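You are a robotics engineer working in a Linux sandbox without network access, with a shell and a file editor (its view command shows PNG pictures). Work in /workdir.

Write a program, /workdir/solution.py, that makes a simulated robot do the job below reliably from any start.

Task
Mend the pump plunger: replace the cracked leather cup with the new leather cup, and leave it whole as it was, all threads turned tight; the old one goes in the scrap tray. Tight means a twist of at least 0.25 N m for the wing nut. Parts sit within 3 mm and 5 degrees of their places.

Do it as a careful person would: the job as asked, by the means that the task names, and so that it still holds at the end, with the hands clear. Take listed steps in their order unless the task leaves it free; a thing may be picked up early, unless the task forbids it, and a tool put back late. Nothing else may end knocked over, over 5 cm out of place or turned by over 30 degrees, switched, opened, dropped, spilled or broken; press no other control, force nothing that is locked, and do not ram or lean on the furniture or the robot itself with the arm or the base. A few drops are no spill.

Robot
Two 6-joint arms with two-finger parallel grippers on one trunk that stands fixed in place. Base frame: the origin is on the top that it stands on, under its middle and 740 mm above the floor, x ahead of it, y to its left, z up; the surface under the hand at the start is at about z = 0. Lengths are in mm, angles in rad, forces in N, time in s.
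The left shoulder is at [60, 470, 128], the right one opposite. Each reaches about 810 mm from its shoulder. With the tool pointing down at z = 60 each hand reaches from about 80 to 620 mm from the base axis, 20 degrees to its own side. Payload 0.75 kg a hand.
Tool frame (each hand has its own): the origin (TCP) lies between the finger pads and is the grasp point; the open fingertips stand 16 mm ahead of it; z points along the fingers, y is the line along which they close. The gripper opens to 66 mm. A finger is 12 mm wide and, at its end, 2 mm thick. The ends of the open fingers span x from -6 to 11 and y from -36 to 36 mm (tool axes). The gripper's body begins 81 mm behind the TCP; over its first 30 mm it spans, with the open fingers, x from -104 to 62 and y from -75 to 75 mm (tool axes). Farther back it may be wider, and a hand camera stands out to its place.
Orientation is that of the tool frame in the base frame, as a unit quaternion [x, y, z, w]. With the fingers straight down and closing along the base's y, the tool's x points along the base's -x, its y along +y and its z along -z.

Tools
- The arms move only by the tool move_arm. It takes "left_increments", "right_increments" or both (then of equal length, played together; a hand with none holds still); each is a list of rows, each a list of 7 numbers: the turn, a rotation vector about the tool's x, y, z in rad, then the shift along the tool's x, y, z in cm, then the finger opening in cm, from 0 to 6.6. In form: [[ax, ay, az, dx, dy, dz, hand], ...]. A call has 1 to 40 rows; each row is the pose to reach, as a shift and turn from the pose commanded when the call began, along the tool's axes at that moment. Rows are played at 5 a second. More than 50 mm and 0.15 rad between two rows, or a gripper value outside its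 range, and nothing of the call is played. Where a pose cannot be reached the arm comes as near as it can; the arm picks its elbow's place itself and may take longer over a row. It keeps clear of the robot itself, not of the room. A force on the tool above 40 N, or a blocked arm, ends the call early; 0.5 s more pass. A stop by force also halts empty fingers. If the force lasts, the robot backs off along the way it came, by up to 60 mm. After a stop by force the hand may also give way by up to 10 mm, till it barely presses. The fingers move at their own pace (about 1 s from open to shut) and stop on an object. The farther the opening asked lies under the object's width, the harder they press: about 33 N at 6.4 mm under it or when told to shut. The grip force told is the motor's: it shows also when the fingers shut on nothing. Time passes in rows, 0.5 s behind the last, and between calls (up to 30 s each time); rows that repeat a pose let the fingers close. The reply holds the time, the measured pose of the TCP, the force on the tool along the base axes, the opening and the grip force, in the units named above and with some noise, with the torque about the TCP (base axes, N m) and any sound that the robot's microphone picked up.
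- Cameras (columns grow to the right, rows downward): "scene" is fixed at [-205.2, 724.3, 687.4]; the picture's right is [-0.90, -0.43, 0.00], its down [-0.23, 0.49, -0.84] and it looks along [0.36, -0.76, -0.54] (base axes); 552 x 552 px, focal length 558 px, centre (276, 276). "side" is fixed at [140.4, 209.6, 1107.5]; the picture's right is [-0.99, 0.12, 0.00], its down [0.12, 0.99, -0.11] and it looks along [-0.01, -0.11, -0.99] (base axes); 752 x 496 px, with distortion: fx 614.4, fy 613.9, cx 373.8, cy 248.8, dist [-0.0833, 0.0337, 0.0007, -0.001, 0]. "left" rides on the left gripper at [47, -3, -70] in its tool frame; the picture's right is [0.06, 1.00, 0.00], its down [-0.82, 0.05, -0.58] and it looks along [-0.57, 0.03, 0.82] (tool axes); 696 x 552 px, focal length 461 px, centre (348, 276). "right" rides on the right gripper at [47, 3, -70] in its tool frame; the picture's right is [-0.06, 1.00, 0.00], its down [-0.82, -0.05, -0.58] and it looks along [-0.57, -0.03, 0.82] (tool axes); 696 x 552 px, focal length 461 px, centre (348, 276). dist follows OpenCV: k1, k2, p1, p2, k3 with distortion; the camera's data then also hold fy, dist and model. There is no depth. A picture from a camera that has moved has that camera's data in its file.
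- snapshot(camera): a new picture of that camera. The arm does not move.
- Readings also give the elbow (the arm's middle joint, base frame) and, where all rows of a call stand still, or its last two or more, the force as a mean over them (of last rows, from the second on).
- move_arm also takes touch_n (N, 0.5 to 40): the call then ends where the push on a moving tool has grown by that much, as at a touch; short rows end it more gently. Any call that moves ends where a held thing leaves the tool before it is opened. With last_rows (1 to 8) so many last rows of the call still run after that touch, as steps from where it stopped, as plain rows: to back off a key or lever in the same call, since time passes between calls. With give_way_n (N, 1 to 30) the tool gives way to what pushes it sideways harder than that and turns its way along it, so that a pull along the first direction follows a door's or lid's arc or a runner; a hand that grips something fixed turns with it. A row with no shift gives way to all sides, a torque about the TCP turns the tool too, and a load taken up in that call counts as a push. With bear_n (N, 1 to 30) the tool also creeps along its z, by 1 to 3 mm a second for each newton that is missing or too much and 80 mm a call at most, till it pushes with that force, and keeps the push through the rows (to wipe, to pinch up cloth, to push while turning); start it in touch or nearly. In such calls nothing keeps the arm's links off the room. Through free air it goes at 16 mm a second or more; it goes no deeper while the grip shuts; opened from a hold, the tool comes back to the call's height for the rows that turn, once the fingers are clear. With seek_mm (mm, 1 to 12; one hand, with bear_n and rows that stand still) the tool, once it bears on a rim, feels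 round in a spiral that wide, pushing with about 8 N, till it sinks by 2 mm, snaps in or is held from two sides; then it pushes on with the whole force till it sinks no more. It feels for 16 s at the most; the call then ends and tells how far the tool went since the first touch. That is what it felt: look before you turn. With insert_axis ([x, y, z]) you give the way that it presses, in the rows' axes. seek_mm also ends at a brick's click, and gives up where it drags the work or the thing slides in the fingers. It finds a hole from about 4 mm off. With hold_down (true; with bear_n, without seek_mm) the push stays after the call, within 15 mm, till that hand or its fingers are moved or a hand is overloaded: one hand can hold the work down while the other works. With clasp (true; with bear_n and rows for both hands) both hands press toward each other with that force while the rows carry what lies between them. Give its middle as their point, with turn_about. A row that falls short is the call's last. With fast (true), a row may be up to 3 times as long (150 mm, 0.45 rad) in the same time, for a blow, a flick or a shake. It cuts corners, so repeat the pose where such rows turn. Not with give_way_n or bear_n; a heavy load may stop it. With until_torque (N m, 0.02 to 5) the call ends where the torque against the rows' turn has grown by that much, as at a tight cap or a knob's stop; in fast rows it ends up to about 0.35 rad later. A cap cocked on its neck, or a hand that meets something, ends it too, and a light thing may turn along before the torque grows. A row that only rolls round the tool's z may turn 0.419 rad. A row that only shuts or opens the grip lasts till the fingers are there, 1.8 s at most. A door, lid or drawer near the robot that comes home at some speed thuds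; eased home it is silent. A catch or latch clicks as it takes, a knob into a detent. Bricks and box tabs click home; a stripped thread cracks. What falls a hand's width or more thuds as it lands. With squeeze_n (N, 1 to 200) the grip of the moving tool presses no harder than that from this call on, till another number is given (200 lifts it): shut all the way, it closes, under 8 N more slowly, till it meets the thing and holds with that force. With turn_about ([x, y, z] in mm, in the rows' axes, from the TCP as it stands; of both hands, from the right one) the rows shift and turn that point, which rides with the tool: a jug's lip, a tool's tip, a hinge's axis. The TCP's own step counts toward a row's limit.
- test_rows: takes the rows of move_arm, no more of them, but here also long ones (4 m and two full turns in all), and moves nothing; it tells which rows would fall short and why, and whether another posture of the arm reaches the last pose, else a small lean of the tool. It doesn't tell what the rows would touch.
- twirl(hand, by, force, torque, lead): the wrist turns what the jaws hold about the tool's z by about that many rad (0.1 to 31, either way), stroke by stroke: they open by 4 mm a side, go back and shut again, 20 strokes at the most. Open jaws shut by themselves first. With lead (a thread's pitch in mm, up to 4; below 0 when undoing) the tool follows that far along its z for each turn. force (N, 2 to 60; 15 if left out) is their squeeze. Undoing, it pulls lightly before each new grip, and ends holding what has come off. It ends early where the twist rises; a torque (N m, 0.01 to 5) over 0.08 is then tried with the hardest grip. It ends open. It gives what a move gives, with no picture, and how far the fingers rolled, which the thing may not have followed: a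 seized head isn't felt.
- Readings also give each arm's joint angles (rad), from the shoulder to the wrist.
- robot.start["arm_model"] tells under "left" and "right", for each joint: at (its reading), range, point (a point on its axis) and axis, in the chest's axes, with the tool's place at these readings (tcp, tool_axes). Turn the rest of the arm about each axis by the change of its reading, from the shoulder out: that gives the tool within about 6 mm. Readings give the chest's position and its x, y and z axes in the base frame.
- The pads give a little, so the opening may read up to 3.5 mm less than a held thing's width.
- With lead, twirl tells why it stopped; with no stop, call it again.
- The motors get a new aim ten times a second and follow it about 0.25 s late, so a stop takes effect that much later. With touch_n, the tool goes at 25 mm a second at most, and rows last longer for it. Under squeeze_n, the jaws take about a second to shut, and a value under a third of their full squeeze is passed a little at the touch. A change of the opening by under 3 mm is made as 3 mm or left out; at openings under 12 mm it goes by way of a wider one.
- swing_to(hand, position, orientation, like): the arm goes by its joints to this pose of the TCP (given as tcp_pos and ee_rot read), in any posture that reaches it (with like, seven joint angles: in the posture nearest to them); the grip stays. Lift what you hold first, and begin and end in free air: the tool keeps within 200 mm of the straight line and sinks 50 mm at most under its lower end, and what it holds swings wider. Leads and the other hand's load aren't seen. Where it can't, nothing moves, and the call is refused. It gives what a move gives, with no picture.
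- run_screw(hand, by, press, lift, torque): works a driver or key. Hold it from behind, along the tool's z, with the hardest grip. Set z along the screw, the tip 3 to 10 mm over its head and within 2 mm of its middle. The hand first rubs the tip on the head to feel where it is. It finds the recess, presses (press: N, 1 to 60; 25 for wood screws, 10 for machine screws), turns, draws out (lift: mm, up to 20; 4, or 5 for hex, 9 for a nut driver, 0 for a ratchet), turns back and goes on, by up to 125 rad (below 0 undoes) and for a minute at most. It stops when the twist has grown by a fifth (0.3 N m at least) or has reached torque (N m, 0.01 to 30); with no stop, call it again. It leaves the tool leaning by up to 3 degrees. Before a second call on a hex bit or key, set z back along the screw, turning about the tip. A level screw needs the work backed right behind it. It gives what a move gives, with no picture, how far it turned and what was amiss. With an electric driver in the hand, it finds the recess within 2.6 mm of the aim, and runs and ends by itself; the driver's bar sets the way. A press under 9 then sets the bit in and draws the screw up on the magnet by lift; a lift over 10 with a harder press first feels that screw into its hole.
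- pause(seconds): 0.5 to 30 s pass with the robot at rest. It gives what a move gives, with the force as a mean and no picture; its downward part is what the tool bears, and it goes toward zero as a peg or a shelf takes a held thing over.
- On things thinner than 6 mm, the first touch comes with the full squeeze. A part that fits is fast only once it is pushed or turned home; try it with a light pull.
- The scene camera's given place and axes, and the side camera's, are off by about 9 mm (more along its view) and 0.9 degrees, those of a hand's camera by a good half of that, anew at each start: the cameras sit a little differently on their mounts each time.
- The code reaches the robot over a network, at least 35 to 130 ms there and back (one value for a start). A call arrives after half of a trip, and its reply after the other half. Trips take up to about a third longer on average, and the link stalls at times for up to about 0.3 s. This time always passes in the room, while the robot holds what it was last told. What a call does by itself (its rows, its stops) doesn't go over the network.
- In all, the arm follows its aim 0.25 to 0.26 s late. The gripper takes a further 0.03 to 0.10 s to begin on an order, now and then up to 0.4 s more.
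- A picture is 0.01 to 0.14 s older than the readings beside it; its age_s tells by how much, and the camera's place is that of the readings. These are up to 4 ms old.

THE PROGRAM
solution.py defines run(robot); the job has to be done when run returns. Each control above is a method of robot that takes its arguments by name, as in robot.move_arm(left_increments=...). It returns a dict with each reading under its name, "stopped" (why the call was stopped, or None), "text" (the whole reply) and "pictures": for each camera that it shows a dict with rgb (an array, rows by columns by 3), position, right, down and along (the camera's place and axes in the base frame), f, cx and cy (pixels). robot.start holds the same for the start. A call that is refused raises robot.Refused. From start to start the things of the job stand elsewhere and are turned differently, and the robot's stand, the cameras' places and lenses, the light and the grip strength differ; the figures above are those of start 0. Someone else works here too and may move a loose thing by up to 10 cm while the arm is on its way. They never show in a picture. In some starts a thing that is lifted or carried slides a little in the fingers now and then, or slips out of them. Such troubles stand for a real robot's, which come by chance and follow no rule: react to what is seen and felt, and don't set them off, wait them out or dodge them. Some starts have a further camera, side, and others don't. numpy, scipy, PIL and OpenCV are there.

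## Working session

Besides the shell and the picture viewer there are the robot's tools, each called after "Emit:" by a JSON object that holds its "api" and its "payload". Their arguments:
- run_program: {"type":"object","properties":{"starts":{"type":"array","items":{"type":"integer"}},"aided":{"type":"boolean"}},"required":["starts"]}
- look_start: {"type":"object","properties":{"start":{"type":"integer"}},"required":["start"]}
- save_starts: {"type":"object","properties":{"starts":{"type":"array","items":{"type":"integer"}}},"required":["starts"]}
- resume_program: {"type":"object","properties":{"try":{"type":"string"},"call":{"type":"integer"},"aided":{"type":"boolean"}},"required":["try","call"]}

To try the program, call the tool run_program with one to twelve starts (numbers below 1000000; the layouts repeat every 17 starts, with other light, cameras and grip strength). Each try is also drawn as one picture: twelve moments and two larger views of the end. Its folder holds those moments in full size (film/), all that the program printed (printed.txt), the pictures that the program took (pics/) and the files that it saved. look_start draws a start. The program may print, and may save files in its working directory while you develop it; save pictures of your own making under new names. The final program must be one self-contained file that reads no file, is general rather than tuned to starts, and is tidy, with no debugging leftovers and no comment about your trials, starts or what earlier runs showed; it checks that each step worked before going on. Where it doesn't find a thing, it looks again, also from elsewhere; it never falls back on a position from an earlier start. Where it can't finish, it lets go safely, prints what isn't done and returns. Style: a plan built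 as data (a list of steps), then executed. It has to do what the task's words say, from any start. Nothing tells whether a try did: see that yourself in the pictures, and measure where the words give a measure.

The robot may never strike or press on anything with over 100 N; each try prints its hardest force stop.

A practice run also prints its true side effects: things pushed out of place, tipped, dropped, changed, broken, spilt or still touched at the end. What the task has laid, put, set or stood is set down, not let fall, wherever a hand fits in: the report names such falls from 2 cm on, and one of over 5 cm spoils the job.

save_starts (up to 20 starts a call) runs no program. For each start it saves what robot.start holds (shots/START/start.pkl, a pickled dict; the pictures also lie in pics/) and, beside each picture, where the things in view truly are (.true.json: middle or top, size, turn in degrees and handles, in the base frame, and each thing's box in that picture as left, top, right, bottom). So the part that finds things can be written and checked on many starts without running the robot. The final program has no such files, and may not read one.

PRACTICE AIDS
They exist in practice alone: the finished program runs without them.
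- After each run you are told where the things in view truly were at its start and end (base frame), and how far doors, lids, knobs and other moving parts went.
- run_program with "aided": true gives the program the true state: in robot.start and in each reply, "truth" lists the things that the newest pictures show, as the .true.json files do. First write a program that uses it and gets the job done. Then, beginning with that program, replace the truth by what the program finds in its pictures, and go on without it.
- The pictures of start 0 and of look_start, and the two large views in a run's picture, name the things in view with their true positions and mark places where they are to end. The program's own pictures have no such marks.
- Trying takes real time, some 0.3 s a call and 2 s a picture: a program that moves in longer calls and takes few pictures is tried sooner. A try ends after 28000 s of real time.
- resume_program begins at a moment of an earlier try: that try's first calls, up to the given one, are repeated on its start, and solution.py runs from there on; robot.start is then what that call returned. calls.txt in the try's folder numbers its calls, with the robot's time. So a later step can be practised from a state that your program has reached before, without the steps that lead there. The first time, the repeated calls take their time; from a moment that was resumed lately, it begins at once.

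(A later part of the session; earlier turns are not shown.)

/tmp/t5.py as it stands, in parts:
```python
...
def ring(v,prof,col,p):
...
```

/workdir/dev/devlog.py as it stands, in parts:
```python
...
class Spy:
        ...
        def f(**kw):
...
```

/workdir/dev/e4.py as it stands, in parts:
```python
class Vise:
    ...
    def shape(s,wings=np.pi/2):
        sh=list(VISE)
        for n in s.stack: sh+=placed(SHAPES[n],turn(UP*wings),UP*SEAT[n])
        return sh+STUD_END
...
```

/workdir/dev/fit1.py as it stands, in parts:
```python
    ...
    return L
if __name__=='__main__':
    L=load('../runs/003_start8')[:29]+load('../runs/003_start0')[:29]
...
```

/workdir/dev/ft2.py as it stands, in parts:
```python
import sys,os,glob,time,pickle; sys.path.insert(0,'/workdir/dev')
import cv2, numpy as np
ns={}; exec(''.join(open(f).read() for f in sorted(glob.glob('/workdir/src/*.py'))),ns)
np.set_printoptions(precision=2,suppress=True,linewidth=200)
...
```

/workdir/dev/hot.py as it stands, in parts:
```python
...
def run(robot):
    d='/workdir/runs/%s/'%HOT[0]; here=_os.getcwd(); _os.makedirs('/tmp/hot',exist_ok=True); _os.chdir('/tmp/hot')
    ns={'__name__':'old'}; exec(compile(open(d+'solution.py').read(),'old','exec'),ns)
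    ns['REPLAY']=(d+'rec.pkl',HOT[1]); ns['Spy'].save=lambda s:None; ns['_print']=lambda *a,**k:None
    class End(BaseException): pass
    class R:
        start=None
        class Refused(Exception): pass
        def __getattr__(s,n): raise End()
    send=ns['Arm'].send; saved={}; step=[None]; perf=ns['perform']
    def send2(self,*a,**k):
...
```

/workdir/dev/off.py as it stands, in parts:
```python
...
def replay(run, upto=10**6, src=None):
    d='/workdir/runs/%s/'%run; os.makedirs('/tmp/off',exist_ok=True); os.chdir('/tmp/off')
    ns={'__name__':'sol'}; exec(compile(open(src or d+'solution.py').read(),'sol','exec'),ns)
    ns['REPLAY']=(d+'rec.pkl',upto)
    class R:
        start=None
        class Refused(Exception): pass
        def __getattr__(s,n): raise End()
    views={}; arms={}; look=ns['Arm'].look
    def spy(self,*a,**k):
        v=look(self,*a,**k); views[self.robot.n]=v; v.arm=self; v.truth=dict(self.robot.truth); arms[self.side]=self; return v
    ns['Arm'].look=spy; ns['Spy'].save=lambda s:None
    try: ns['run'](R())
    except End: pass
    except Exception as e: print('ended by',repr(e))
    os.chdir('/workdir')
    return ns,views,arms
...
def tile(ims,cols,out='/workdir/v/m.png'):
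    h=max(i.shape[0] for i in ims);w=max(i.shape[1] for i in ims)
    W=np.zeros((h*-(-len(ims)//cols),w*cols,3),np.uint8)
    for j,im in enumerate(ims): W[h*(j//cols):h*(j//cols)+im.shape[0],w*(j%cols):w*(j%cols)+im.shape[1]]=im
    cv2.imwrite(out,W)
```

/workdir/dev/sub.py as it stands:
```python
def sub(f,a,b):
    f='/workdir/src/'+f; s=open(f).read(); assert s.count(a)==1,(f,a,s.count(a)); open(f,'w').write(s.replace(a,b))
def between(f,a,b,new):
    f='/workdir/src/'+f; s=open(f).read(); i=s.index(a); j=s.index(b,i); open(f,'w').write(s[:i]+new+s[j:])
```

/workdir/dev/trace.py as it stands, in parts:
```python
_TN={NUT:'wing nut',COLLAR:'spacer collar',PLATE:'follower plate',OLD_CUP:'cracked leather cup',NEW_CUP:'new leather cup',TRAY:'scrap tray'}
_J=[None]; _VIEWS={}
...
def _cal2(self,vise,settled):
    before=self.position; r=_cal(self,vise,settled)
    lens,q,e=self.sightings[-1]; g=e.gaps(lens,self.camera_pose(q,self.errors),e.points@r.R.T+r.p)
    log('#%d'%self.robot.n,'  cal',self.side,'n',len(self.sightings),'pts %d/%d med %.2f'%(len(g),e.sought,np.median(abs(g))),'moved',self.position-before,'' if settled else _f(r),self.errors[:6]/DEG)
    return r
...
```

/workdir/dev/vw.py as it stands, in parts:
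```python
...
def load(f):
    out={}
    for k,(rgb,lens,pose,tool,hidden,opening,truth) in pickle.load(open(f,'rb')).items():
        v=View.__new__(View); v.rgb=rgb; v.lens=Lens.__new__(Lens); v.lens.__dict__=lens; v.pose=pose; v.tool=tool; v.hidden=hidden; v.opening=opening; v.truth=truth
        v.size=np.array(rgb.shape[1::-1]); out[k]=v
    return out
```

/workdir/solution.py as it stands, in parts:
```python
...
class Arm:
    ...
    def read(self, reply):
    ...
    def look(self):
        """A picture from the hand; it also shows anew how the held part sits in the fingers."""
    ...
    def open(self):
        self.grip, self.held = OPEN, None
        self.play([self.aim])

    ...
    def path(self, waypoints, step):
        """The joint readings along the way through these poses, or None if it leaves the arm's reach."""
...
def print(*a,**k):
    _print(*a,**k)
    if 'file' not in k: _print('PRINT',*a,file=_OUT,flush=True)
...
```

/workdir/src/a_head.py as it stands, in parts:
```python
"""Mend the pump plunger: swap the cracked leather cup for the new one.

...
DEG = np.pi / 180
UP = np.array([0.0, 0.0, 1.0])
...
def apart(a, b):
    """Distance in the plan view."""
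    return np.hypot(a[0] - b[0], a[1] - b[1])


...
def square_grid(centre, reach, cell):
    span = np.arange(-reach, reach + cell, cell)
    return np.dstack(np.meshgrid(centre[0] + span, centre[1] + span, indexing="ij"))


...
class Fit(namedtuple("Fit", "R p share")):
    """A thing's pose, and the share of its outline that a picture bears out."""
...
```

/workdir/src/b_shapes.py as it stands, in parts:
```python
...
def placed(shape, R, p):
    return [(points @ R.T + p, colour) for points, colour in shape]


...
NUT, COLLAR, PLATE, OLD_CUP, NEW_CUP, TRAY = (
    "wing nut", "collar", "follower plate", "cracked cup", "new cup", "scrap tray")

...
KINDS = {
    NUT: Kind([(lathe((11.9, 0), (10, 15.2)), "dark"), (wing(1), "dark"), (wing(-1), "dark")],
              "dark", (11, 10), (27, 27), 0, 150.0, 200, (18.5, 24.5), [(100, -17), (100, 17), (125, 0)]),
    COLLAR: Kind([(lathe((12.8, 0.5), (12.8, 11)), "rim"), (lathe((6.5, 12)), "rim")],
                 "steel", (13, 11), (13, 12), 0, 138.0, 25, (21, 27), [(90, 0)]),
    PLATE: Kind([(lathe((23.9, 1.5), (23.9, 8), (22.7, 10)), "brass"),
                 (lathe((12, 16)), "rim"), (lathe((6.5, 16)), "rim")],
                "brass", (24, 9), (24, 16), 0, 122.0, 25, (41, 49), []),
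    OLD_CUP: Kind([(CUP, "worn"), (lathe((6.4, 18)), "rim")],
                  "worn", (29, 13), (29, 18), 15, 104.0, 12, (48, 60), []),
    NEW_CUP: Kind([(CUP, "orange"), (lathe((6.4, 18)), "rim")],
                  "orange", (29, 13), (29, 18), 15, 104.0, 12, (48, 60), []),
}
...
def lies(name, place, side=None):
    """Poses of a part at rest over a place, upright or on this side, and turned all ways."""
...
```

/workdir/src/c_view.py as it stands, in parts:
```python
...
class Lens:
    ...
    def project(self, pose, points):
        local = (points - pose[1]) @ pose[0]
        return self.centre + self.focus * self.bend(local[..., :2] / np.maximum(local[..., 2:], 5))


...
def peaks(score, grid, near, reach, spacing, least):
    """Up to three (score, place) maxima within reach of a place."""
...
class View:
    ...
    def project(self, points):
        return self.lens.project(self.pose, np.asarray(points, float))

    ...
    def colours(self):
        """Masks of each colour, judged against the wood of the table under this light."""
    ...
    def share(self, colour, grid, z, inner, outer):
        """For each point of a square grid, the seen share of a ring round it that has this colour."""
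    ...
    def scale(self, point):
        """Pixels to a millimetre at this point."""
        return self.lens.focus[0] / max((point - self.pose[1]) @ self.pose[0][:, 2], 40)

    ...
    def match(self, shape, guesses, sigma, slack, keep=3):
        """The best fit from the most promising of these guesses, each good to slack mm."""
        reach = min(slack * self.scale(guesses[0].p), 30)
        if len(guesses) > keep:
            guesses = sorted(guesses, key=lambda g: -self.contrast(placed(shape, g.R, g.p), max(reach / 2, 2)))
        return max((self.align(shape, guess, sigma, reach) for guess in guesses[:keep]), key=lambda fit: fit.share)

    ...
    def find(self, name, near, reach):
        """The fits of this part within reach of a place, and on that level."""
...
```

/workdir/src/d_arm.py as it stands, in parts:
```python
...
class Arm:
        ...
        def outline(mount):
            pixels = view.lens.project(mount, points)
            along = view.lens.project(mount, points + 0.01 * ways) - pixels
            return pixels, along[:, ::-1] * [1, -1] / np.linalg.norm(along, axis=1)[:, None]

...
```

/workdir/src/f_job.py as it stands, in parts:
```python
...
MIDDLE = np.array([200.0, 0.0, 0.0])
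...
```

View /workdir/v/m.png

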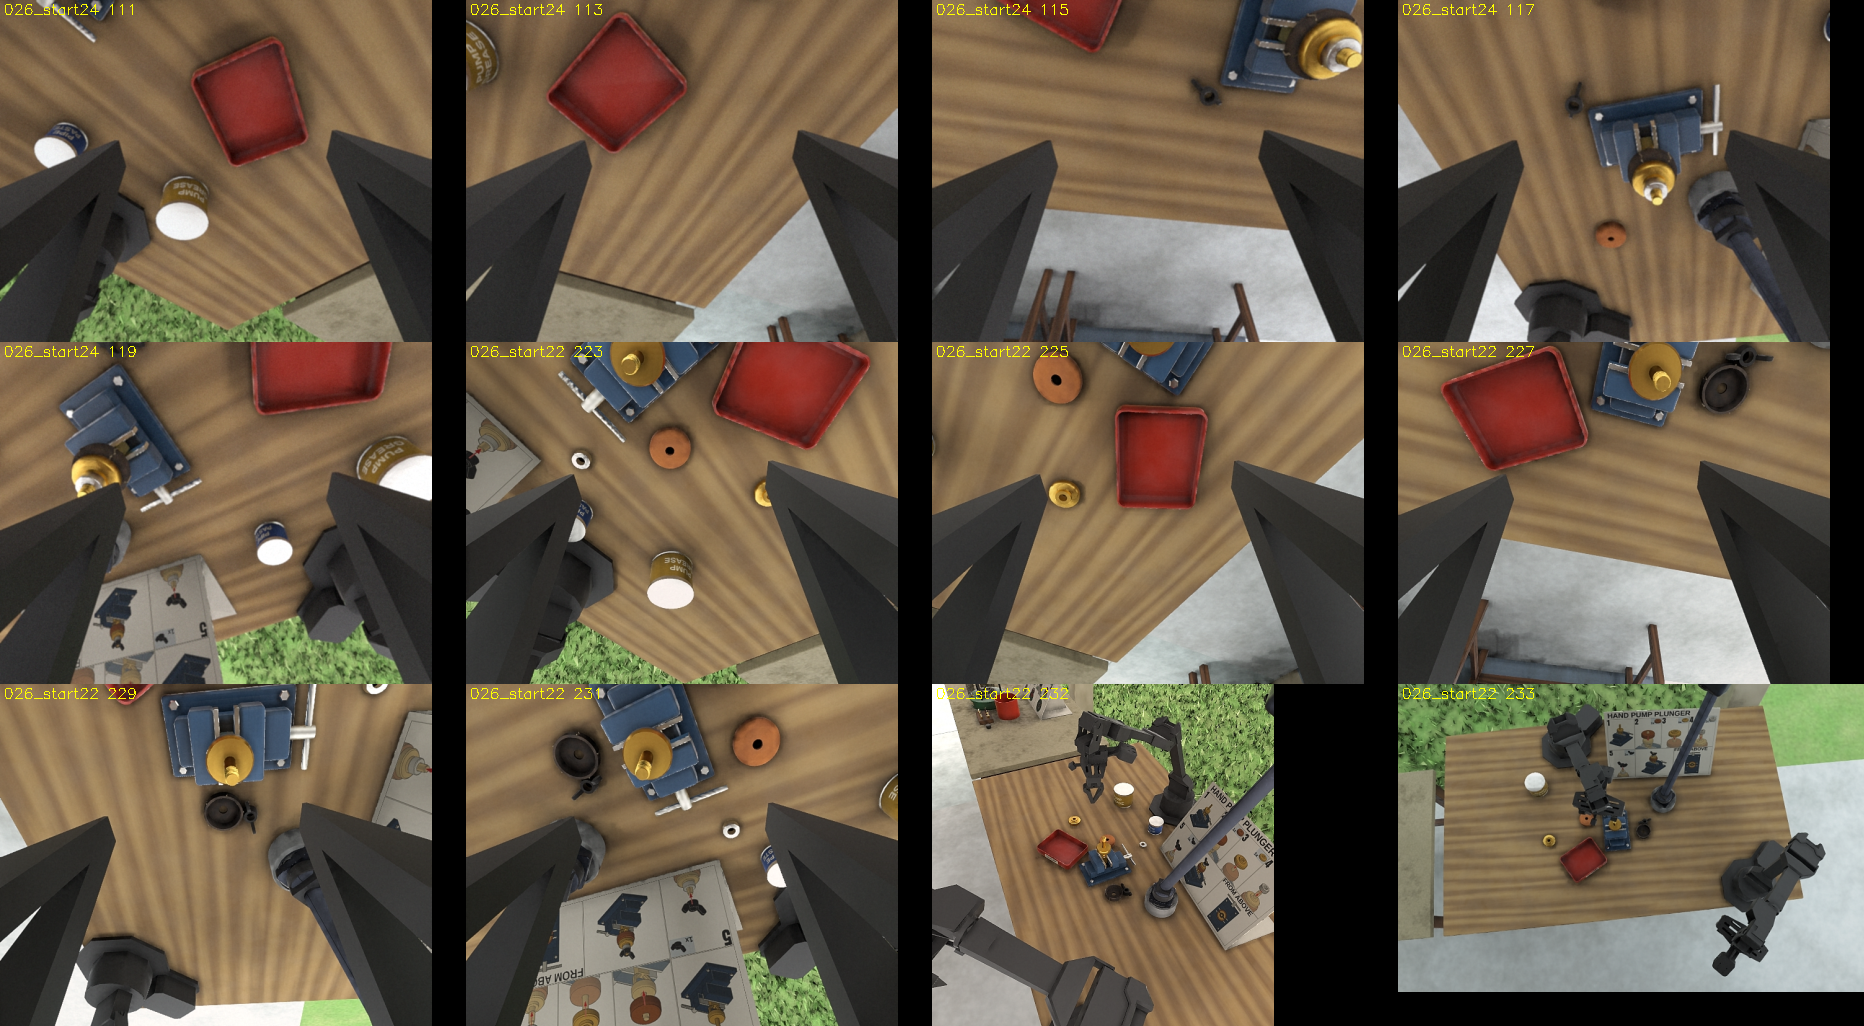

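```bash
cd /workdir && cat > dev/ds.py <<'E'
"""Collect calibrated views with the truth at that time -> /tmp/ds/<run>.pkl"""
import sys, os, pickle, numpy as np, cv2
sys.path.insert(0,'/workdir/dev')
class End(BaseException): pass
def collect(run):
    d='/workdir/runs/%s/'%run; t='/tmp/off%d'%os.getpid(); os.makedirs(t,exist_ok=True); os.chdir(t)
    ns={'__name__':'sol'}; exec(compile(open(d+'solution.py').read(),'sol','exec'),ns)
    ns['REPLAY']=(d+'rec.pkl',10**6); ns['_print']=lambda *a,**k:None
    class R:
        start=None
        class Refused(Exception): pass
        def __getattr__(s,n): raise End()
    out=[]; look=ns['Arm'].look; fixed=ns['Job'].fixed_views
    def keep(v,kind,held=None):
        j=ns['_J'][0]
        out.append(dict(run=run,n=j.robot.n,kind=kind,view=v,held=held,truth=dict(j.robot.truth),vise=j.vise and tuple(j.vise),stack=list(j.stack)))
    def spy(self,*a,**k):
        v=look(self,*a,**k)
        if self.calibrated: keep(v,'hand',self.held)
        return v
    def spy2(self):
        vs=fixed(self)
        for v in vs: keep(v,'fixed')
        return vs
    ns['Arm'].look=spy; ns['Job'].fixed_views=spy2; ns['Spy'].save=lambda s:None
    try: ns['run'](R())
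    except End: pass
    except Exception as e: print(run,'ended by',repr(e))
    for o in out:
        v=o.pop('view'); o.update(png=cv2.imencode('.png',v.rgb)[1],lens=dict(v.lens.__dict__),pose=v.pose,hidden=cv2.imencode('.png',v.hidden)[1])
    os.makedirs('/tmp/ds',exist_ok=True); pickle.dump(out,open('/tmp/ds/%s.pkl'%run,'wb')); print(run,len(out),flush=True)
def source():
    ns={'__name__':'new'}; import glob
    exec(compile(''.join(open(f).read() for f in sorted(glob.glob('/workdir/src/*.py'))),'new','exec'),ns); return ns
def view(ns,o):
    v=ns['View'].__new__(ns['View']); v.rgb=cv2.imdecode(o['png'],1); v.lens=ns['Lens'].__new__(ns['Lens']); v.lens.__dict__.update(o['lens'])
    v.pose=o['pose']; v.size=np.array(v.rgb.shape[1::-1]); v.hidden=cv2.imdecode(o['hidden'],0); return v
if __name__=='__main__':
    for r in sys.argv[1:]: collect(r)
E
ls -d runs/01[789]_* runs/024* runs/026* | xargs -n1 basename | tr '\n' ' '
(OMP_NUM_THREADS=1 timeout 560 python3 dev/ds.py 026_start17 026_start19 026_start20 026_start23 024_start2 024_start11 019_start8 019_start12 019_start16 019_start10 017_start3 &
OMP_NUM_THREADS=1 timeout 560 python3 dev/ds.py 026_start18 026_start21 026_start24 024_start14 024_start15 018_start4 026_start22 ; wait)
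```

```text
017_start3 017_start4 018_start0 018_start2 018_start4 018_start9 019_start1 019_start10 019_start11 019_start12 019_start13 019_start16 019_start2 019_start5 019_start6 019_start7 019_start8 019_start9 024_start11 024_start14 024_start15 024_start2 026_start17 026_start18 026_start19 026_start20 026_start21 026_start22 026_start23 026_start24 026_start18 ended by AssertionError(('replay differs', 253, 'swing_to', 'move_arm'))
026_start18 79
```

```bash
cd /workdir && export OMP_NUM_THREADS=1 OPENBLAS_NUM_THREADS=1; (nohup python3 dev/ds.py 026_start17 026_start19 026_start20 026_start23 024_start2 024_start11 019_start8 019_start12 019_start16 019_start10 017_start3 > /tmp/ds1.log 2>&1 &) ; (nohup python3 dev/ds.py 026_start21 026_start24 024_start14 024_start15 018_start4 019_start1 019_start5 019_start6 019_start7 026_start22 > /tmp/ds2.log 2>&1 &); sleep 240; cat /tmp/ds1.log /tmp/ds2.log; ps aux | grep ds.py | head; grep -l test_rows runs/*/out.txt runs/*/calls.txt | head -3
```

```text
026_start17 74
026_start19 29
026_start21 57
026_start24 106
024_start14 40
024_start15 33
018_start4 ended by AttributeError("'Arm' object has no attribute 'calibrated'")
018_start4 0
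019_start1 ended by AttributeError("'Arm' object has no attribute 'calibrated'")
019_start1 0
019_start5 ended by AttributeError("'Arm' object has no attribute 'calibrated'")
019_start5 0
019_start6 ended by AttributeError("'Arm' object has no attribute 'calibrated'")
019_start6 0
019_start7 ended by AttributeError("'Arm' object has no attribute 'calibrated'")
019_start7 0
agent     6473  0.0  0.0    664   316 ?        R    12:28   0:00 grep ds.py
runs/002_start0/calls.txt
runs/023_start2/calls.txt
```

```bash
cd /workdir && pkill -f ds.py; python3 - <<'E'
s=open('dev/ds.py').read()
s=s.replace("        j=ns['_J'][0]\n","        j=ns['_J'][0]\n        for o in out[:-8]: pack(o)\n")
s=s.replace("        if self.calibrated: keep","        if len(self.sightings)>=3: keep")
s=s.replace("""    for o in out:
        v=o.pop('view'); o.update(""","""    for o in out: pack(o)
    XX""")
i=s.index("    XX"); j=s.index("\n",i); body=s[i+6:j]
s=s[:i]+s[j+1:]
s=s.replace("def collect(run):","def pack(o):\n    if 'view' in o:\n        v=o.pop('view'); o.update("+body+"\ndef collect(run):")
s=s.replace("ns['REPLAY']=(d+'rec.pkl',10**6)","ns['REPLAY']=(d+'rec.pkl',330 if run=='026_start22' else 10**6)")
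open('dev/ds.py','w').write(s)
E
export OMP_NUM_THREADS=1 OPENBLAS_NUM_THREADS=1; (nohup sh -c 'for r in 026_start20 026_start23 024_start2 024_start11 019_start8 019_start12 019_start16; do python3 dev/ds.py $r; done' > /tmp/ds1.log 2>&1 &) ; (nohup sh -c 'for r in 026_start22 018_start4 019_start1 019_start5 019_start6 019_start7 019_start10 017_start3; do python3 dev/ds.py $r; done' > /tmp/ds2.log 2>&1 &); grep -h "test_rows" runs/023_start2/out.txt | cut -c1-400 | head -3;  head -5 runs/023_start2/out.txt | cut -c1-300; grep -h -A3 test_rows runs/002_start0/out.txt runs/002_start0/printed.txt | cut -c1-400 | head; cat runs/023_start2/solution.py | tail -30 | grep -n -B3 -A8 test_rows; sleep 200; cat /tmp/ds1.log /tmp/ds2.log
```

```text
17-        rows=[]
18-        for q in (at_height(p,200),p):
19-            rows.append([float(v) for v in (*turn_of(R0.T@R),*(R0.T@(q-p0)/10),6.6)])
20:        try: t=robot.test_rows(left_increments=rows)['text']
21-        except robot.Refused as e: return 'REF'
22-        global last; last=t
23-        m=re.search(r'row 2: ([^;]*); short by ([\d.]+) mm',t)
24-        return '  . ' if not m else '%s%3d'%('B' if 'body' in m.group(1) else 'J',float(m.group(2)))
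25-    for lean in (0,-0.2,0.2):
26-      print('lean',lean)
27-      for d in (120,138,155,175):
28-        p=at_height(arm.shoulder+heading(-71*DEG)*d,18)
026_start20 60
026_start23 46
024_start2 72
024_start11 33
019_start8 58
019_start12 39
019_start16 52
026_start22 85
018_start4 113
019_start1 33
019_start5 33
019_start6 36
019_start7 33
019_start10 34
017_start3 40grep: runs/023_start2/out.txt: No such file or directory
head: cannot open 'runs/023_start2/out.txt' for reading: No such file or directory
grep: runs/002_start0/out.txt: No such file or directory
```

```bash
cd /workdir && tail -5 runs/023_start2/printed.txt | cut -c1-700; cat > dev/cand.py <<'E'
"""All candidate fits with features -> /tmp/cand_<k>.pkl"""
import sys,glob,pickle,numpy as np,cv2,time
sys.path.insert(0,'/workdir/dev')
from ds import *
ns=source(); globals().update({k:v for k,v in ns.items() if not k.startswith('__')})
TN={NUT:'wing nut',COLLAR:'spacer collar',PLATE:'follower plate',OLD_CUP:'cracked leather cup',NEW_CUP:'new leather cup'}
if __name__=='__main__':
    D=[o for f in sorted(glob.glob('/tmp/ds/*.pkl')) for o in pickle.load(open(f,'rb'))]
    print(len(D), sum(o['kind']=='fixed' for o in D), sum(o['kind']=='hand' and o['pose'][1][2]>330 for o in D), sum(o['kind']=='hand' and o['pose'][1][2]<200 and not o['held'] for o in D))
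    o=next(o for o in D if o['run']=='026_start24' and o['n']==115); print(o['truth']['wing nut'])
    for n in (115,117):
        o=next(o for o in D if o['run']=='026_start24' and o['n']==n); v=view(ns,o)
        grid=square_grid((250,50),200,2); s1=v.share('dark',grid,10,0,11); s2=v.share('ground',grid,0,19.75,33.75)
        print(n,[(round(a,2),p.round()) for a,p in peaks(s1*s2,grid,np.array([250,50,0]),200,22,.05)])
        print([(f.p.round(),round(f.share,2),round(f.tilt/DEG)) for f in v.find(NUT,np.array([250,50,0.]),200)])
        cv2.imwrite('/tmp/a%d.png'%n,np.hstack([v.rgb[...,::-1],np.dstack([v.colours['dark'],v.colours['wood'],v.colours['worn']])*255]).astype(np.uint8))
    cv2.imwrite('/workdir/v/m.png',np.vstack([cv2.imread('/tmp/a%d.png'%n)[:330] for n in (115,117)]))
E
python3 dev/cand.py
```

```text
120 B 60 B 82 B 86 B 86 B 92 B 92 B 86 B 88 B 89
138 B 25 B 41 B 64 B 83 B 82 B 69   .  B 58 B 79
155 B 11 B 13 B 35 B 53 B 44 B 30   .  B 33 B 48
175   .    .    .    .    .    .    .    .    . 
every row is in reach
1185 196 372 233
{'name': 'wing nut', 'centre': [314.0, -87.0, 52.0], 'size': [55.0, 24.0, 26.0], 'yaw': 82.0, 'tilt': 98, 'foot_top_z': [32.0, 72.0]}
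115 [(np.float32(0.61), array([291.,  -1.,   0.])), (np.float32(0.39), array([217., -49.,   0.])), (np.float32(0.39), array([236., -30.,   0.]))]
[]
117 [(np.float32(0.63), array([289.,  -2.,   0.])), (np.float32(0.41), array([228., -40.,   0.])), (np.float32(0.4), array([201., -67.,   0.]))]
[(array([289.,   2.,  -0.]), np.float64(0.54), 0)]
```

View /workdir/v/m.png

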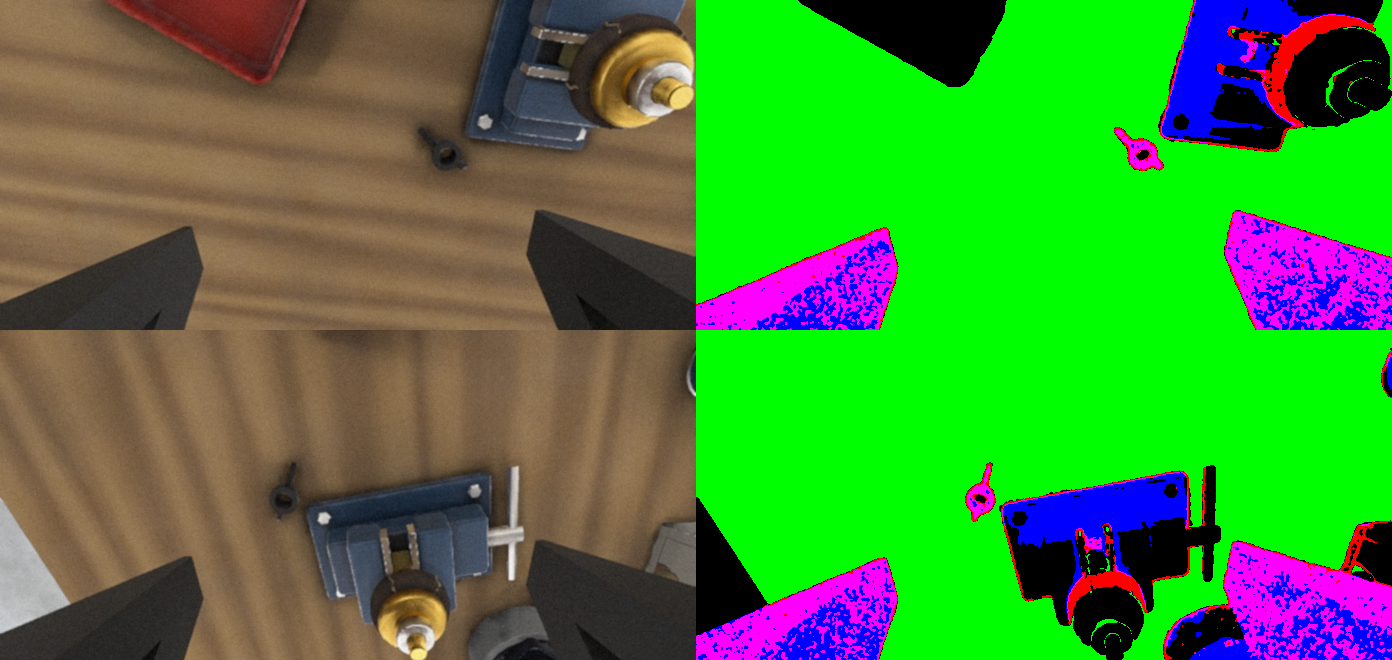

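```bash
cd /workdir && python3 - <<'E'
import sys; sys.path.insert(0,'dev')
from sub import *
sub('b_shapes.py','[(100, -17), (100, 17), (125, 0)]),','[(100, -17), (100, 17), (125, 0), (180, 0)]),')
sub('b_shapes.py','(41, 49), []),','(41, 49), [(180, 0)]),')
sub('b_shapes.py','''"worn", (29, 13), (29, 18), 15, 104.0, 12, (48, 60), []),''','''"worn", (29, 13), (29, 18), 15, 104.0, 12, (48, 60), [(180, 0)]),''')
sub('b_shapes.py','''"orange", (29, 13), (29, 18), 15, 104.0, 12, (48, 60), []),''','''"orange", (29, 13), (29, 18), 15, 104.0, 12, (48, 60), [(180, 0)]),''')
E
cat > dev/cand.py <<'E'
"""All candidate fits with features -> /tmp/cand_<k>.pkl"""
import sys,glob,pickle,numpy as np,cv2,time
sys.path.insert(0,'/workdir/dev')
from ds import *
ns=source(); globals().update({k:v for k,v in ns.items() if not k.startswith('__')})
TN={NUT:'wing nut',COLLAR:'spacer collar',PLATE:'follower plate',OLD_CUP:'cracked leather cup',NEW_CUP:'new leather cup'}
def load(): return [o for f in sorted(glob.glob('/tmp/ds/*.pkl')) for o in pickle.load(open(f,'rb'))]
def klass(o): return 'fixed' if o['kind']=='fixed' else 'held' if o['held'] else 'scan' if o['pose'][1][2]>330 else 'hover' if o['pose'][1][2]<175 else 'rod'
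def where(o):
    if o['kind']=='fixed': return MIDDLE,550
    R,p=o['pose']; d=R[:,2]-UP*.5; return p-d*p[2]/d[2],(380 if klass(o)=='scan' else 120)
def cover(v,name,fit):
    m=np.zeros(v.hidden.shape,np.uint8)
    for pts,_ in placed(KINDS[name].shape,fit.R,fit.p): cv2.fillConvexPoly(m,np.round(cv2.convexHull(v.project(pts).astype(np.float32))*16).astype(np.int32),1,shift=4)
    d=cv2.distanceTransform(1-m,cv2.DIST_L2,3); s=v.scale(fit.p); vis=v.hidden==0
    inner=(m>0)&vis; ring=(d>1.5+.5*s)&(d<2.5+4*s)&vis
    if inner.sum()<10 or ring.sum()<10: return 0,0,0,0
    g=v.colours['ground']; return 1-g[inner].mean(),v.colours[KINDS[name].colour][inner].mean(),g[ring].mean(),inner.sum()/m.sum()
if __name__=='__main__':
    k=int(sys.argv[1]); D=load(); rng=np.random.default_rng(0); pick=[]
    for c,n in (('scan',150),('fixed',40),('hover',233)):
        I=[i for i,o in enumerate(D) if klass(o)==c]; pick+=list(rng.permutation(I)[:n])
    out=[]; t0=time.time()
    for i in sorted(pick)[k::2]:
        o=D[i]; v=view(ns,o); near,reach=where(o)
        for name,kind in KINDS.items():
            radius,height=kind.patch; grid=square_grid(near,reach+radius+30,radius/6)
            score=v.share(kind.colour,grid,height,0,radius)*v.share('ground',grid,0,1.25*radius+6,1.25*radius+20)
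            for sc,place in peaks(score,grid,near,reach,2*radius,.12):
                for side in (None,*kind.sides):
                    sigma=[6,6,1,.04,.04,.2] if side else [6,6,1,0,0,.2*(name==NUT)]
                    G=lies(name,place,side)
                    if side and side[0]==180: G=G[:12 if name==NUT else 1]
                    fit=v.match(kind.shape,G,sigma,radius/4+1)
                    out.append((i,name,side,sc,tuple(fit),cover(v,name,fit)))
    pickle.dump((pick,out),open('/tmp/cand_%d.pkl'%k,'wb')); print(len(out),time.time()-t0)
E
export OMP_NUM_THREADS=1 OPENBLAS_NUM_THREADS=1; python3 dev/cand.py 0 & python3 dev/cand.py 1; wait
```

```text
4181 134.0487415790558
4219 134.84654259681702
```

```bash
cd /workdir && cat > dev/cand2.py <<'E'
import sys; sys.path.insert(0,'/workdir/dev')
from cand import *
D=load(); C=[]
for k in (0,1): pick,o=pickle.load(open('/tmp/cand_%d.pkl'%k,'rb')); C+=o
def label(o,name,fit):
    t=o['truth'].get(TN[name])
    if not t: return None
    c=fit.p+fit.R[:,2]*KINDS[name].bulk[1]/2
    return t if apart(c,t['centre'])<22 and t['centre'][2]<30 else None
rows=[]
for i,name,side,sc,fit,cov in C:
    fit=Fit(*fit); o=D[i]; t=label(o,name,fit)
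    tilt=side[0] if side else 0
    good=t is not None and (abs(t['tilt']-tilt)<12 or name==COLLAR and abs(t['tilt']-180+tilt)<12)
    rows.append(dict(i=i,name=name,side=side,sc=sc,fit=fit,fill=cov[0],col=cov[1],halo=cov[2],vis=cov[3],k=klass(o),true=t is not None,good=good,sh=fit.share))
if __name__=='__main__':
  q=lambda x:' '.join('%.2f'%v for v in np.percentile(x,[2,10,50,90,98,100])) if len(x) else '-'
  for name in KINDS:
    for k in ('scan','fixed','hover'):
        T=[r for r in rows if r['name']==name and r['k']==k and r['good']]; F=[r for r in rows if r['name']==name and r['k']==k and not r['true'] and r['sh']>.45]
        print(name,k,len(T),len(F))
        for lab,S in (('T',T),('F',F)): print('   ',lab,' | '.join('%s %s'%(f,q([r[f] for r in S])) for f in ('sh','fill','col','halo')))
E
python3 dev/cand2.py
```

```text
wing nut scan 76 397
    T sh 0.28 0.33 0.72 0.93 0.96 0.97 | fill 0.49 0.58 0.96 0.99 0.99 1.00 | col 0.37 0.43 0.72 0.83 0.85 0.85 | halo 0.58 0.79 0.94 1.00 1.00 1.00
    F sh 0.45 0.46 0.50 0.58 0.71 0.94 | fill 0.65 0.80 0.92 1.00 1.00 1.00 | col 0.40 0.50 0.71 0.88 0.94 0.95 | halo 0.19 0.27 0.45 0.69 0.99 1.00
wing nut fixed 27 421
    T sh 0.64 0.77 0.81 1.00 1.00 1.00 | fill 0.72 0.74 0.78 0.82 0.91 0.95 | col 0.25 0.28 0.32 0.37 0.39 0.39 | halo 0.83 0.96 1.00 1.00 1.00 1.00
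    F sh 0.46 0.50 0.60 0.74 0.87 0.93 | fill 0.68 0.75 0.87 0.98 1.00 1.00 | col 0.40 0.51 0.70 0.87 0.95 0.99 | halo 0.26 0.36 0.47 0.60 0.73 1.00
wing nut hover 160 53
    T sh 0.11 0.13 0.68 0.94 0.98 1.00 | fill 0.31 0.43 0.97 0.99 0.99 1.00 | col 0.23 0.30 0.74 0.92 0.93 0.93 | halo 0.70 0.73 0.97 1.00 1.00 1.00
    F sh 0.46 0.46 0.48 0.53 0.60 0.92 | fill 0.57 0.81 0.93 1.00 1.00 1.00 | col 0.25 0.39 0.73 0.86 0.96 0.99 | halo 0.19 0.33 0.54 0.97 1.00 1.00
collar scan 17 41
    T sh 0.78 0.78 0.82 0.96 1.00 1.00 | fill 0.71 0.76 0.80 0.96 0.98 0.99 | col 0.44 0.47 0.59 0.63 0.64 0.64 | halo 0.99 0.99 1.00 1.00 1.00 1.00
    F sh 0.45 0.47 0.60 0.85 0.95 0.95 | fill 0.76 0.92 0.99 1.00 1.00 1.00 | col 0.60 0.69 0.88 0.96 0.98 0.99 | halo 0.18 0.22 0.41 0.69 0.84 0.88
collar fixed 6 62
    T sh 0.40 0.40 0.48 0.81 0.83 0.84 | fill 0.68 0.73 0.94 1.00 1.00 1.00 | col 0.44 0.49 0.55 0.61 0.65 0.66 | halo 1.00 1.00 1.00 1.00 1.00 1.00
    F sh 0.45 0.46 0.64 0.78 0.87 0.89 | fill 0.15 0.22 0.88 0.99 1.00 1.00 | col 0.02 0.09 0.49 0.76 0.95 0.97 | halo 0.14 0.40 0.55 0.68 0.72 0.82
collar hover 55 7
    T sh 0.70 0.74 0.81 0.95 0.98 0.98 | fill 0.61 0.63 0.81 0.83 0.85 0.85 | col 0.36 0.43 0.54 0.58 0.59 0.59 | halo 1.00 1.00 1.00 1.00 1.00 1.00
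    F sh 0.47 0.47 0.68 0.74 0.79 0.80 | fill 0.13 0.48 0.97 1.00 1.00 1.00 | col 0.07 0.27 0.80 0.96 0.97 0.97 | halo 0.40 0.42 0.48 0.59 0.63 0.63
follower plate scan 12 6
    T sh 0.44 0.62 0.88 0.92 0.95 0.96 | fill 0.64 0.99 1.00 1.00 1.00 1.00 | col 0.52 0.87 0.89 0.94 0.95 0.95 | halo 0.91 0.96 0.99 1.00 1.00 1.00
    F sh 0.47 0.47 0.48 0.50 0.51 0.51 | fill 0.62 0.63 0.88 0.92 0.93 0.93 | col 0.40 0.41 0.50 0.60 0.62 0.63 | halo 0.23 0.24 0.27 0.41 0.42 0.42
follower plate fixed 5 55
    T sh 0.74 0.77 0.85 0.96 0.98 0.98 | fill 0.91 0.94 1.00 1.00 1.00 1.00 | col 0.72 0.78 0.92 0.98 0.99 0.99 | halo 0.94 0.95 0.98 0.99 1.00 1.00
    F sh 0.46 0.48 0.62 0.71 0.87 0.89 | fill 0.48 0.79 0.92 0.99 1.00 1.00 | col 0.27 0.52 0.65 0.92 0.93 0.94 | halo 0.13 0.17 0.37 0.63 0.98 1.00
follower plate hover 41 0
    T sh 0.70 0.83 0.89 0.96 0.97 0.98 | fill 0.96 0.98 1.00 1.00 1.00 1.00 | col 0.52 0.76 0.90 0.92 0.93 0.93 | halo 0.92 1.00 1.00 1.00 1.00 1.00
    F sh - | fill - | col - | halo -
cracked cup scan 10 4
    T sh 0.36 0.39 0.56 1.00 1.00 1.00 | fill 0.75 0.93 0.97 0.99 0.99 1.00 | col 0.65 0.82 0.89 0.90 0.93 0.94 | halo 0.59 0.61 0.68 1.00 1.00 1.00
    F sh 0.45 0.45 0.46 0.48 0.49 0.49 | fill 0.25 0.26 0.34 0.68 0.78 0.80 | col 0.22 0.22 0.26 0.50 0.57 0.59 | halo 0.35 0.52 1.00 1.00 1.00 1.00
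cracked cup fixed 5 38
    T sh 0.28 0.28 1.00 1.00 1.00 1.00 | fill 0.84 0.84 0.85 0.96 0.98 0.98 | col 0.58 0.62 0.70 0.78 0.83 0.84 | halo 0.40 0.48 0.97 0.99 1.00 1.00
    F sh 0.47 0.48 0.53 0.59 0.66 0.78 | fill 0.28 0.29 0.46 0.97 1.00 1.00 | col 0.16 0.17 0.27 0.73 0.83 0.84 | halo 0.34 0.36 0.88 1.00 1.00 1.00
cracked cup hover 23 0
    T sh 0.16 0.87 0.94 0.98 0.99 0.99 | fill 0.70 0.97 0.98 0.99 0.99 0.99 | col 0.67 0.92 0.94 0.94 0.95 0.96 | halo 0.56 0.88 1.00 1.00 1.00 1.00
    F sh - | fill - | col - | halo -
new cup scan 61 0
    T sh 0.00 0.57 0.86 0.95 0.98 0.98 | fill 0.23 0.99 0.99 1.00 1.00 1.00 | col 0.18 0.87 0.92 0.94 0.94 0.95 | halo 0.76 0.84 0.98 1.00 1.00 1.00
    F sh - | fill - | col - | halo -
new cup fixed 24 2
    T sh 0.63 0.83 0.95 1.00 1.00 1.00 | fill 0.92 0.99 1.00 1.00 1.00 1.00 | col 0.47 0.82 0.91 0.94 0.95 0.95 | halo 0.72 0.89 0.98 1.00 1.00 1.00
    F sh 0.65 0.67 0.82 0.96 0.99 1.00 | fill 1.00 1.00 1.00 1.00 1.00 1.00 | col 0.85 0.86 0.87 0.88 0.89 0.89 | halo 0.85 0.85 0.85 0.86 0.86 0.86
new cup hover 32 0
    T sh 0.46 0.79 0.92 0.98 0.99 0.99 | fill 0.82 0.99 1.00 1.00 1.00 1.00 | col 0.76 0.93 0.94 0.96 0.96 0.96 | halo 0.86 0.95 0.99 1.00 1.00 1.00
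    F sh - | fill - | col - | halo -
```

```bash
cd /workdir && cat > dev/cand3.py <<'E'
import sys; sys.path.insert(0,'/workdir/dev')
from cand2 import *
from off import tile
def Q(r): return r['sh']*r['halo']*min(r['fill']/.7,1)*min(r['vis']/.6,1)
best={}
for r in rows:
    o=D[r['i']]; v=Fit(*o['vise']); loc=(r['fit'].p-v.p)@v.R
    if not r['true'] and -76<loc[0]<86 and abs(loc[1])<51: continue
    key=(r['i'],r['name'],r['true'])
    if key not in best or Q(r)>Q(best[key]): best[key]=r
for name in KINDS:
  for k in ('scan','fixed','hover'):
    T=sorted(Q(r) for r in best.values() if r['name']==name and r['k']==k and r['true']); F=sorted((Q(r) for r in best.values() if r['name']==name and r['k']==k and not r['true']),reverse=True)
    W=sum(r['true'] and not r['good'] and r['name']==name and r['k']==k for r in best.values())
    print(name,k,'T',len(T),np.round(T[:7],2),'med %.2f'%np.median(T),'wrong lie',W,'F',np.round(F[:8],2))
def show(S):
    ims=[]
    for r in S:
        o=D[r['i']]; v=view(ns,o); c=v.project(r['fit'].p); h=int(max(30,45*v.scale(r['fit'].p))); M=np.float32([[90/h,0,90-c[0]*90/h],[0,90/h,90-c[1]*90/h]])
        im=cv2.warpAffine(np.ascontiguousarray(v.rgb[...,::-1]),M,(180,180),flags=cv2.INTER_CUBIC)
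        for _,_,px,_ in v.outline(placed(KINDS[r['name']].shape,r['fit'].R,r['fit'].p)):
            for p in px@M[:,:2].T+M[:,2]: im[int(np.clip(p[1],0,179)),int(np.clip(p[0],0,179))]=(0,255,0)
        t=o['truth'].get(TN[r['name']],{})
        cv2.putText(im,'%s %s %.2f'%(r['name'][:6],r['side'],Q(r)),(2,10),0,.36,(0,255,255),1); cv2.putText(im,'%s %d t%s s%.2f'%(o['run'][:3]+o['run'][9:],o['n'],t.get('tilt'),r['sh']),(2,176),0,.36,(0,255,255),1); ims.append(im)
    return ims
F=sorted((r for r in best.values() if not r['true']),key=Q,reverse=True)[:20]
T=sorted((r for r in best.values() if r['true']),key=Q)[:20]
W=[r for r in best.values() if r['true'] and not r['good'] and Q(r)>.45][:20]
tile(show(F)+show(T)+show(W),10)
E
python3 dev/cand3.py
```

```text
wing nut scan T 50 [0.44 0.45 0.49 0.49 0.51 0.51 0.55] med 0.74 wrong lie 6 F [0.94 0.9  0.79 0.79 0.75 0.73 0.73 0.73]
wing nut fixed T 16 [0.53 0.57 0.81 0.97 0.97 0.99 1.  ] med 1.00 wrong lie 1 F [0.92 0.6  0.55 0.54 0.47 0.46 0.46 0.45]
wing nut hover T 88 [0.   0.22 0.23 0.23 0.25 0.28 0.32] med 0.85 wrong lie 7 F [0.92 0.48 0.48 0.44 0.42 0.4  0.39 0.39]
collar scan T 17 [0.77 0.78 0.78 0.79 0.8  0.8  0.81] med 0.82 wrong lie 0 F [0.83 0.69 0.64 0.55 0.49 0.49 0.48 0.44]
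collar fixed T 6 [0.37 0.37 0.38 0.54 0.77 0.84] med 0.46 wrong lie 3 F [0.48 0.47 0.44 0.44 0.4  0.4  0.39 0.38]
collar hover T 55 [0.57 0.57 0.67 0.7  0.7  0.73 0.73] med 0.78 wrong lie 0 F [0.49 0.32 0.31 0.28 0.23 0.21 0.19 0.19]
follower plate scan T 12 [0.29 0.37 0.72 0.84 0.85 0.87 0.87] med 0.87 wrong lie 0 F [0.27 0.25 0.22 0.21 0.2  0.2  0.2  0.19]
follower plate fixed T 5 [0.7  0.81 0.82 0.91 0.98] med 0.82 wrong lie 0 F [0.89 0.38 0.36 0.36 0.34 0.29 0.29 0.28]
follower plate hover T 41 [0.57 0.79 0.82 0.83 0.83 0.83 0.84] med 0.88 wrong lie 1 F [0.07 0.07 0.06 0.05 0.04]
cracked cup scan T 11 [0.08 0.27 0.27 0.28 0.29 0.33 0.38] med 0.33 wrong lie 2 F [0.33 0.31 0.27 0.25 0.24 0.21 0.21 0.19]
cracked cup fixed T 5 [0.14 0.18 0.97 0.98 1.  ] med 0.97 wrong lie 1 F [0.4  0.39 0.38 0.38 0.36 0.34 0.31 0.31]
cracked cup hover T 23 [0.05 0.13 0.84 0.85 0.86 0.86 0.89] med 0.93 wrong lie 0 F [0.18 0.17 0.16 0.13 0.12 0.11 0.11 0.11]
new cup scan T 61 [0.   0.   0.   0.   0.   0.21 0.45] med 0.79 wrong lie 5 F [0.07]
new cup fixed T 24 [0.37 0.42 0.74 0.78 0.79 0.8  0.81] med 0.93 wrong lie 0 F [0.76 0.14]
new cup hover T 32 [0.43 0.58 0.72 0.72 0.73 0.73 0.74] med 0.82 wrong lie 3 F [0.08 0.03 0.02 0.  ]
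```

View /workdir/v/m.png

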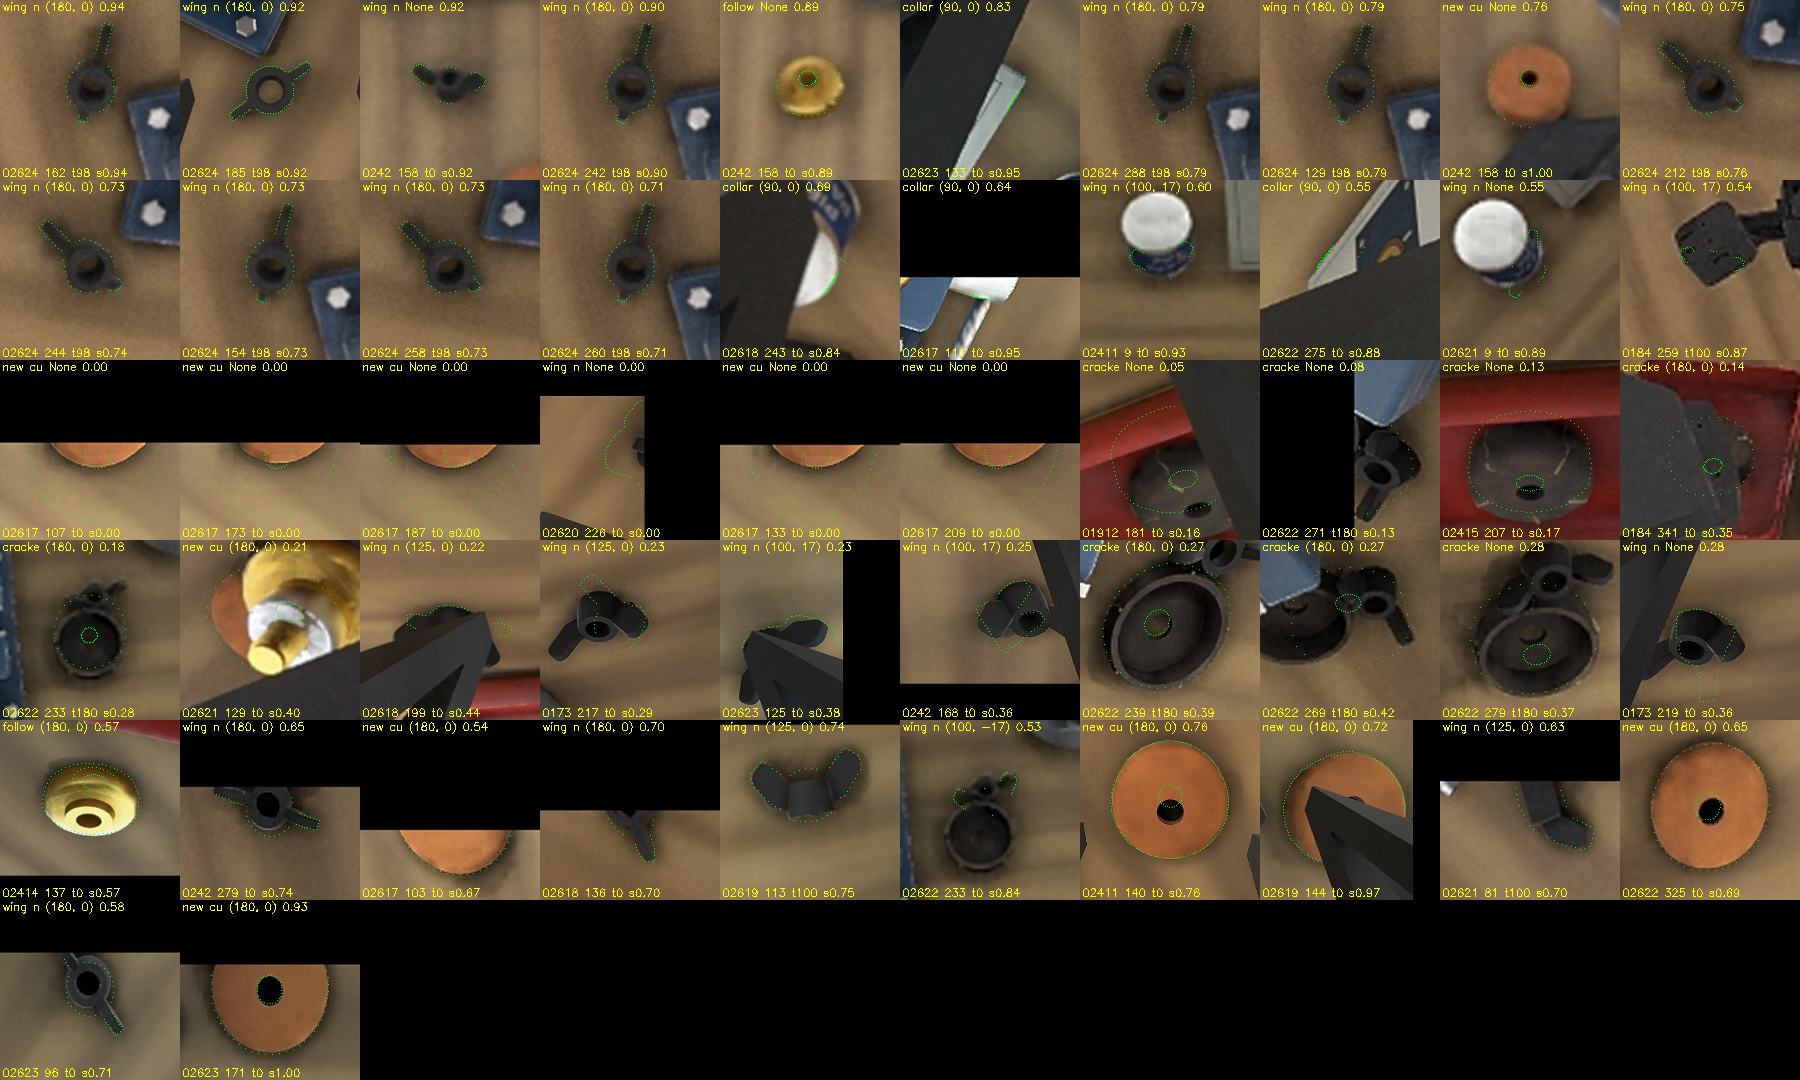

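```bash
cd /workdir && grep -n "route\|stopped in row 21" runs/026_start18/out.txt | grep -B1 "stopped in row 21" | cut -c1-200; python3 - <<'E'
import pickle
rec=pickle.load(open('runs/026_start18/rec.pkl','rb'))
for i in (130,151): r=rec[i][2]; print(len(rec[i][1]['right_increments']),r['right_tcp_pos'],r['right_ft_force'],r['right_elbow'])
print({t['name']:(t['centre'],t['size'],t['yaw']) for r in rec for t in r[2].get('truth') or [] if t['name']=='leaflet'})
E
ls runs/026_start18/film
```

```text
148:#129   route right via [ 115. -184.  325.] to [   2. -136.   62.] roll -2.40 lean -0.60 gaps 81..2..7 stretch 0.60
149:#130 move_arm t=238.8 stopped in row 21 (right hand): the force on the tool passed its limit at 40 N (the readings are from after the stop); the commanded pose is now the measured one
150:PRINT Trying to lay the collar aside: the right arm met something (stopped in row 21 (right hand): the force on the tool passed its limit at 40 N (the readings are from after the stop); the comman
--
178:#150   route right via [  67. -132.  324.] to [ -45. -184.   62.] roll -2.66 lean -0.60 gaps 81..1..14 stretch 0.55
179:#151 move_arm t=278.2 stopped in row 21 (right hand): the force on the tool passed its limit at 40 N (the readings are from after the stop); the commanded pose is now the measured one
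180:PRINT Trying to lay the collar aside: the right arm met something (stopped in row 21 (right hand): the force on the tool passed its limit at 40 N (the readings are from after the stop); the comman
21 [3.6, -145.9, 82.1] [0.1, -0.2, -5.0] [62.9, -441.1, 433.0]
21 [-43.1, -200.0, 63.2] [0.1, 0.1, -5.2] [61.8, -488.9, 433.0]
{'leaflet': ([-258.0, -79.0, 133.0], [420.0, 193.0, 265.0], 126.0)}
00_0s.png
01_27s.png
02_57s.png
03_82s.png
04_104s.png
05_132s.png
06_166s.png
07_213s.png
08_269s.png
09_340s.png
10_425s.png
11_514s.png
```

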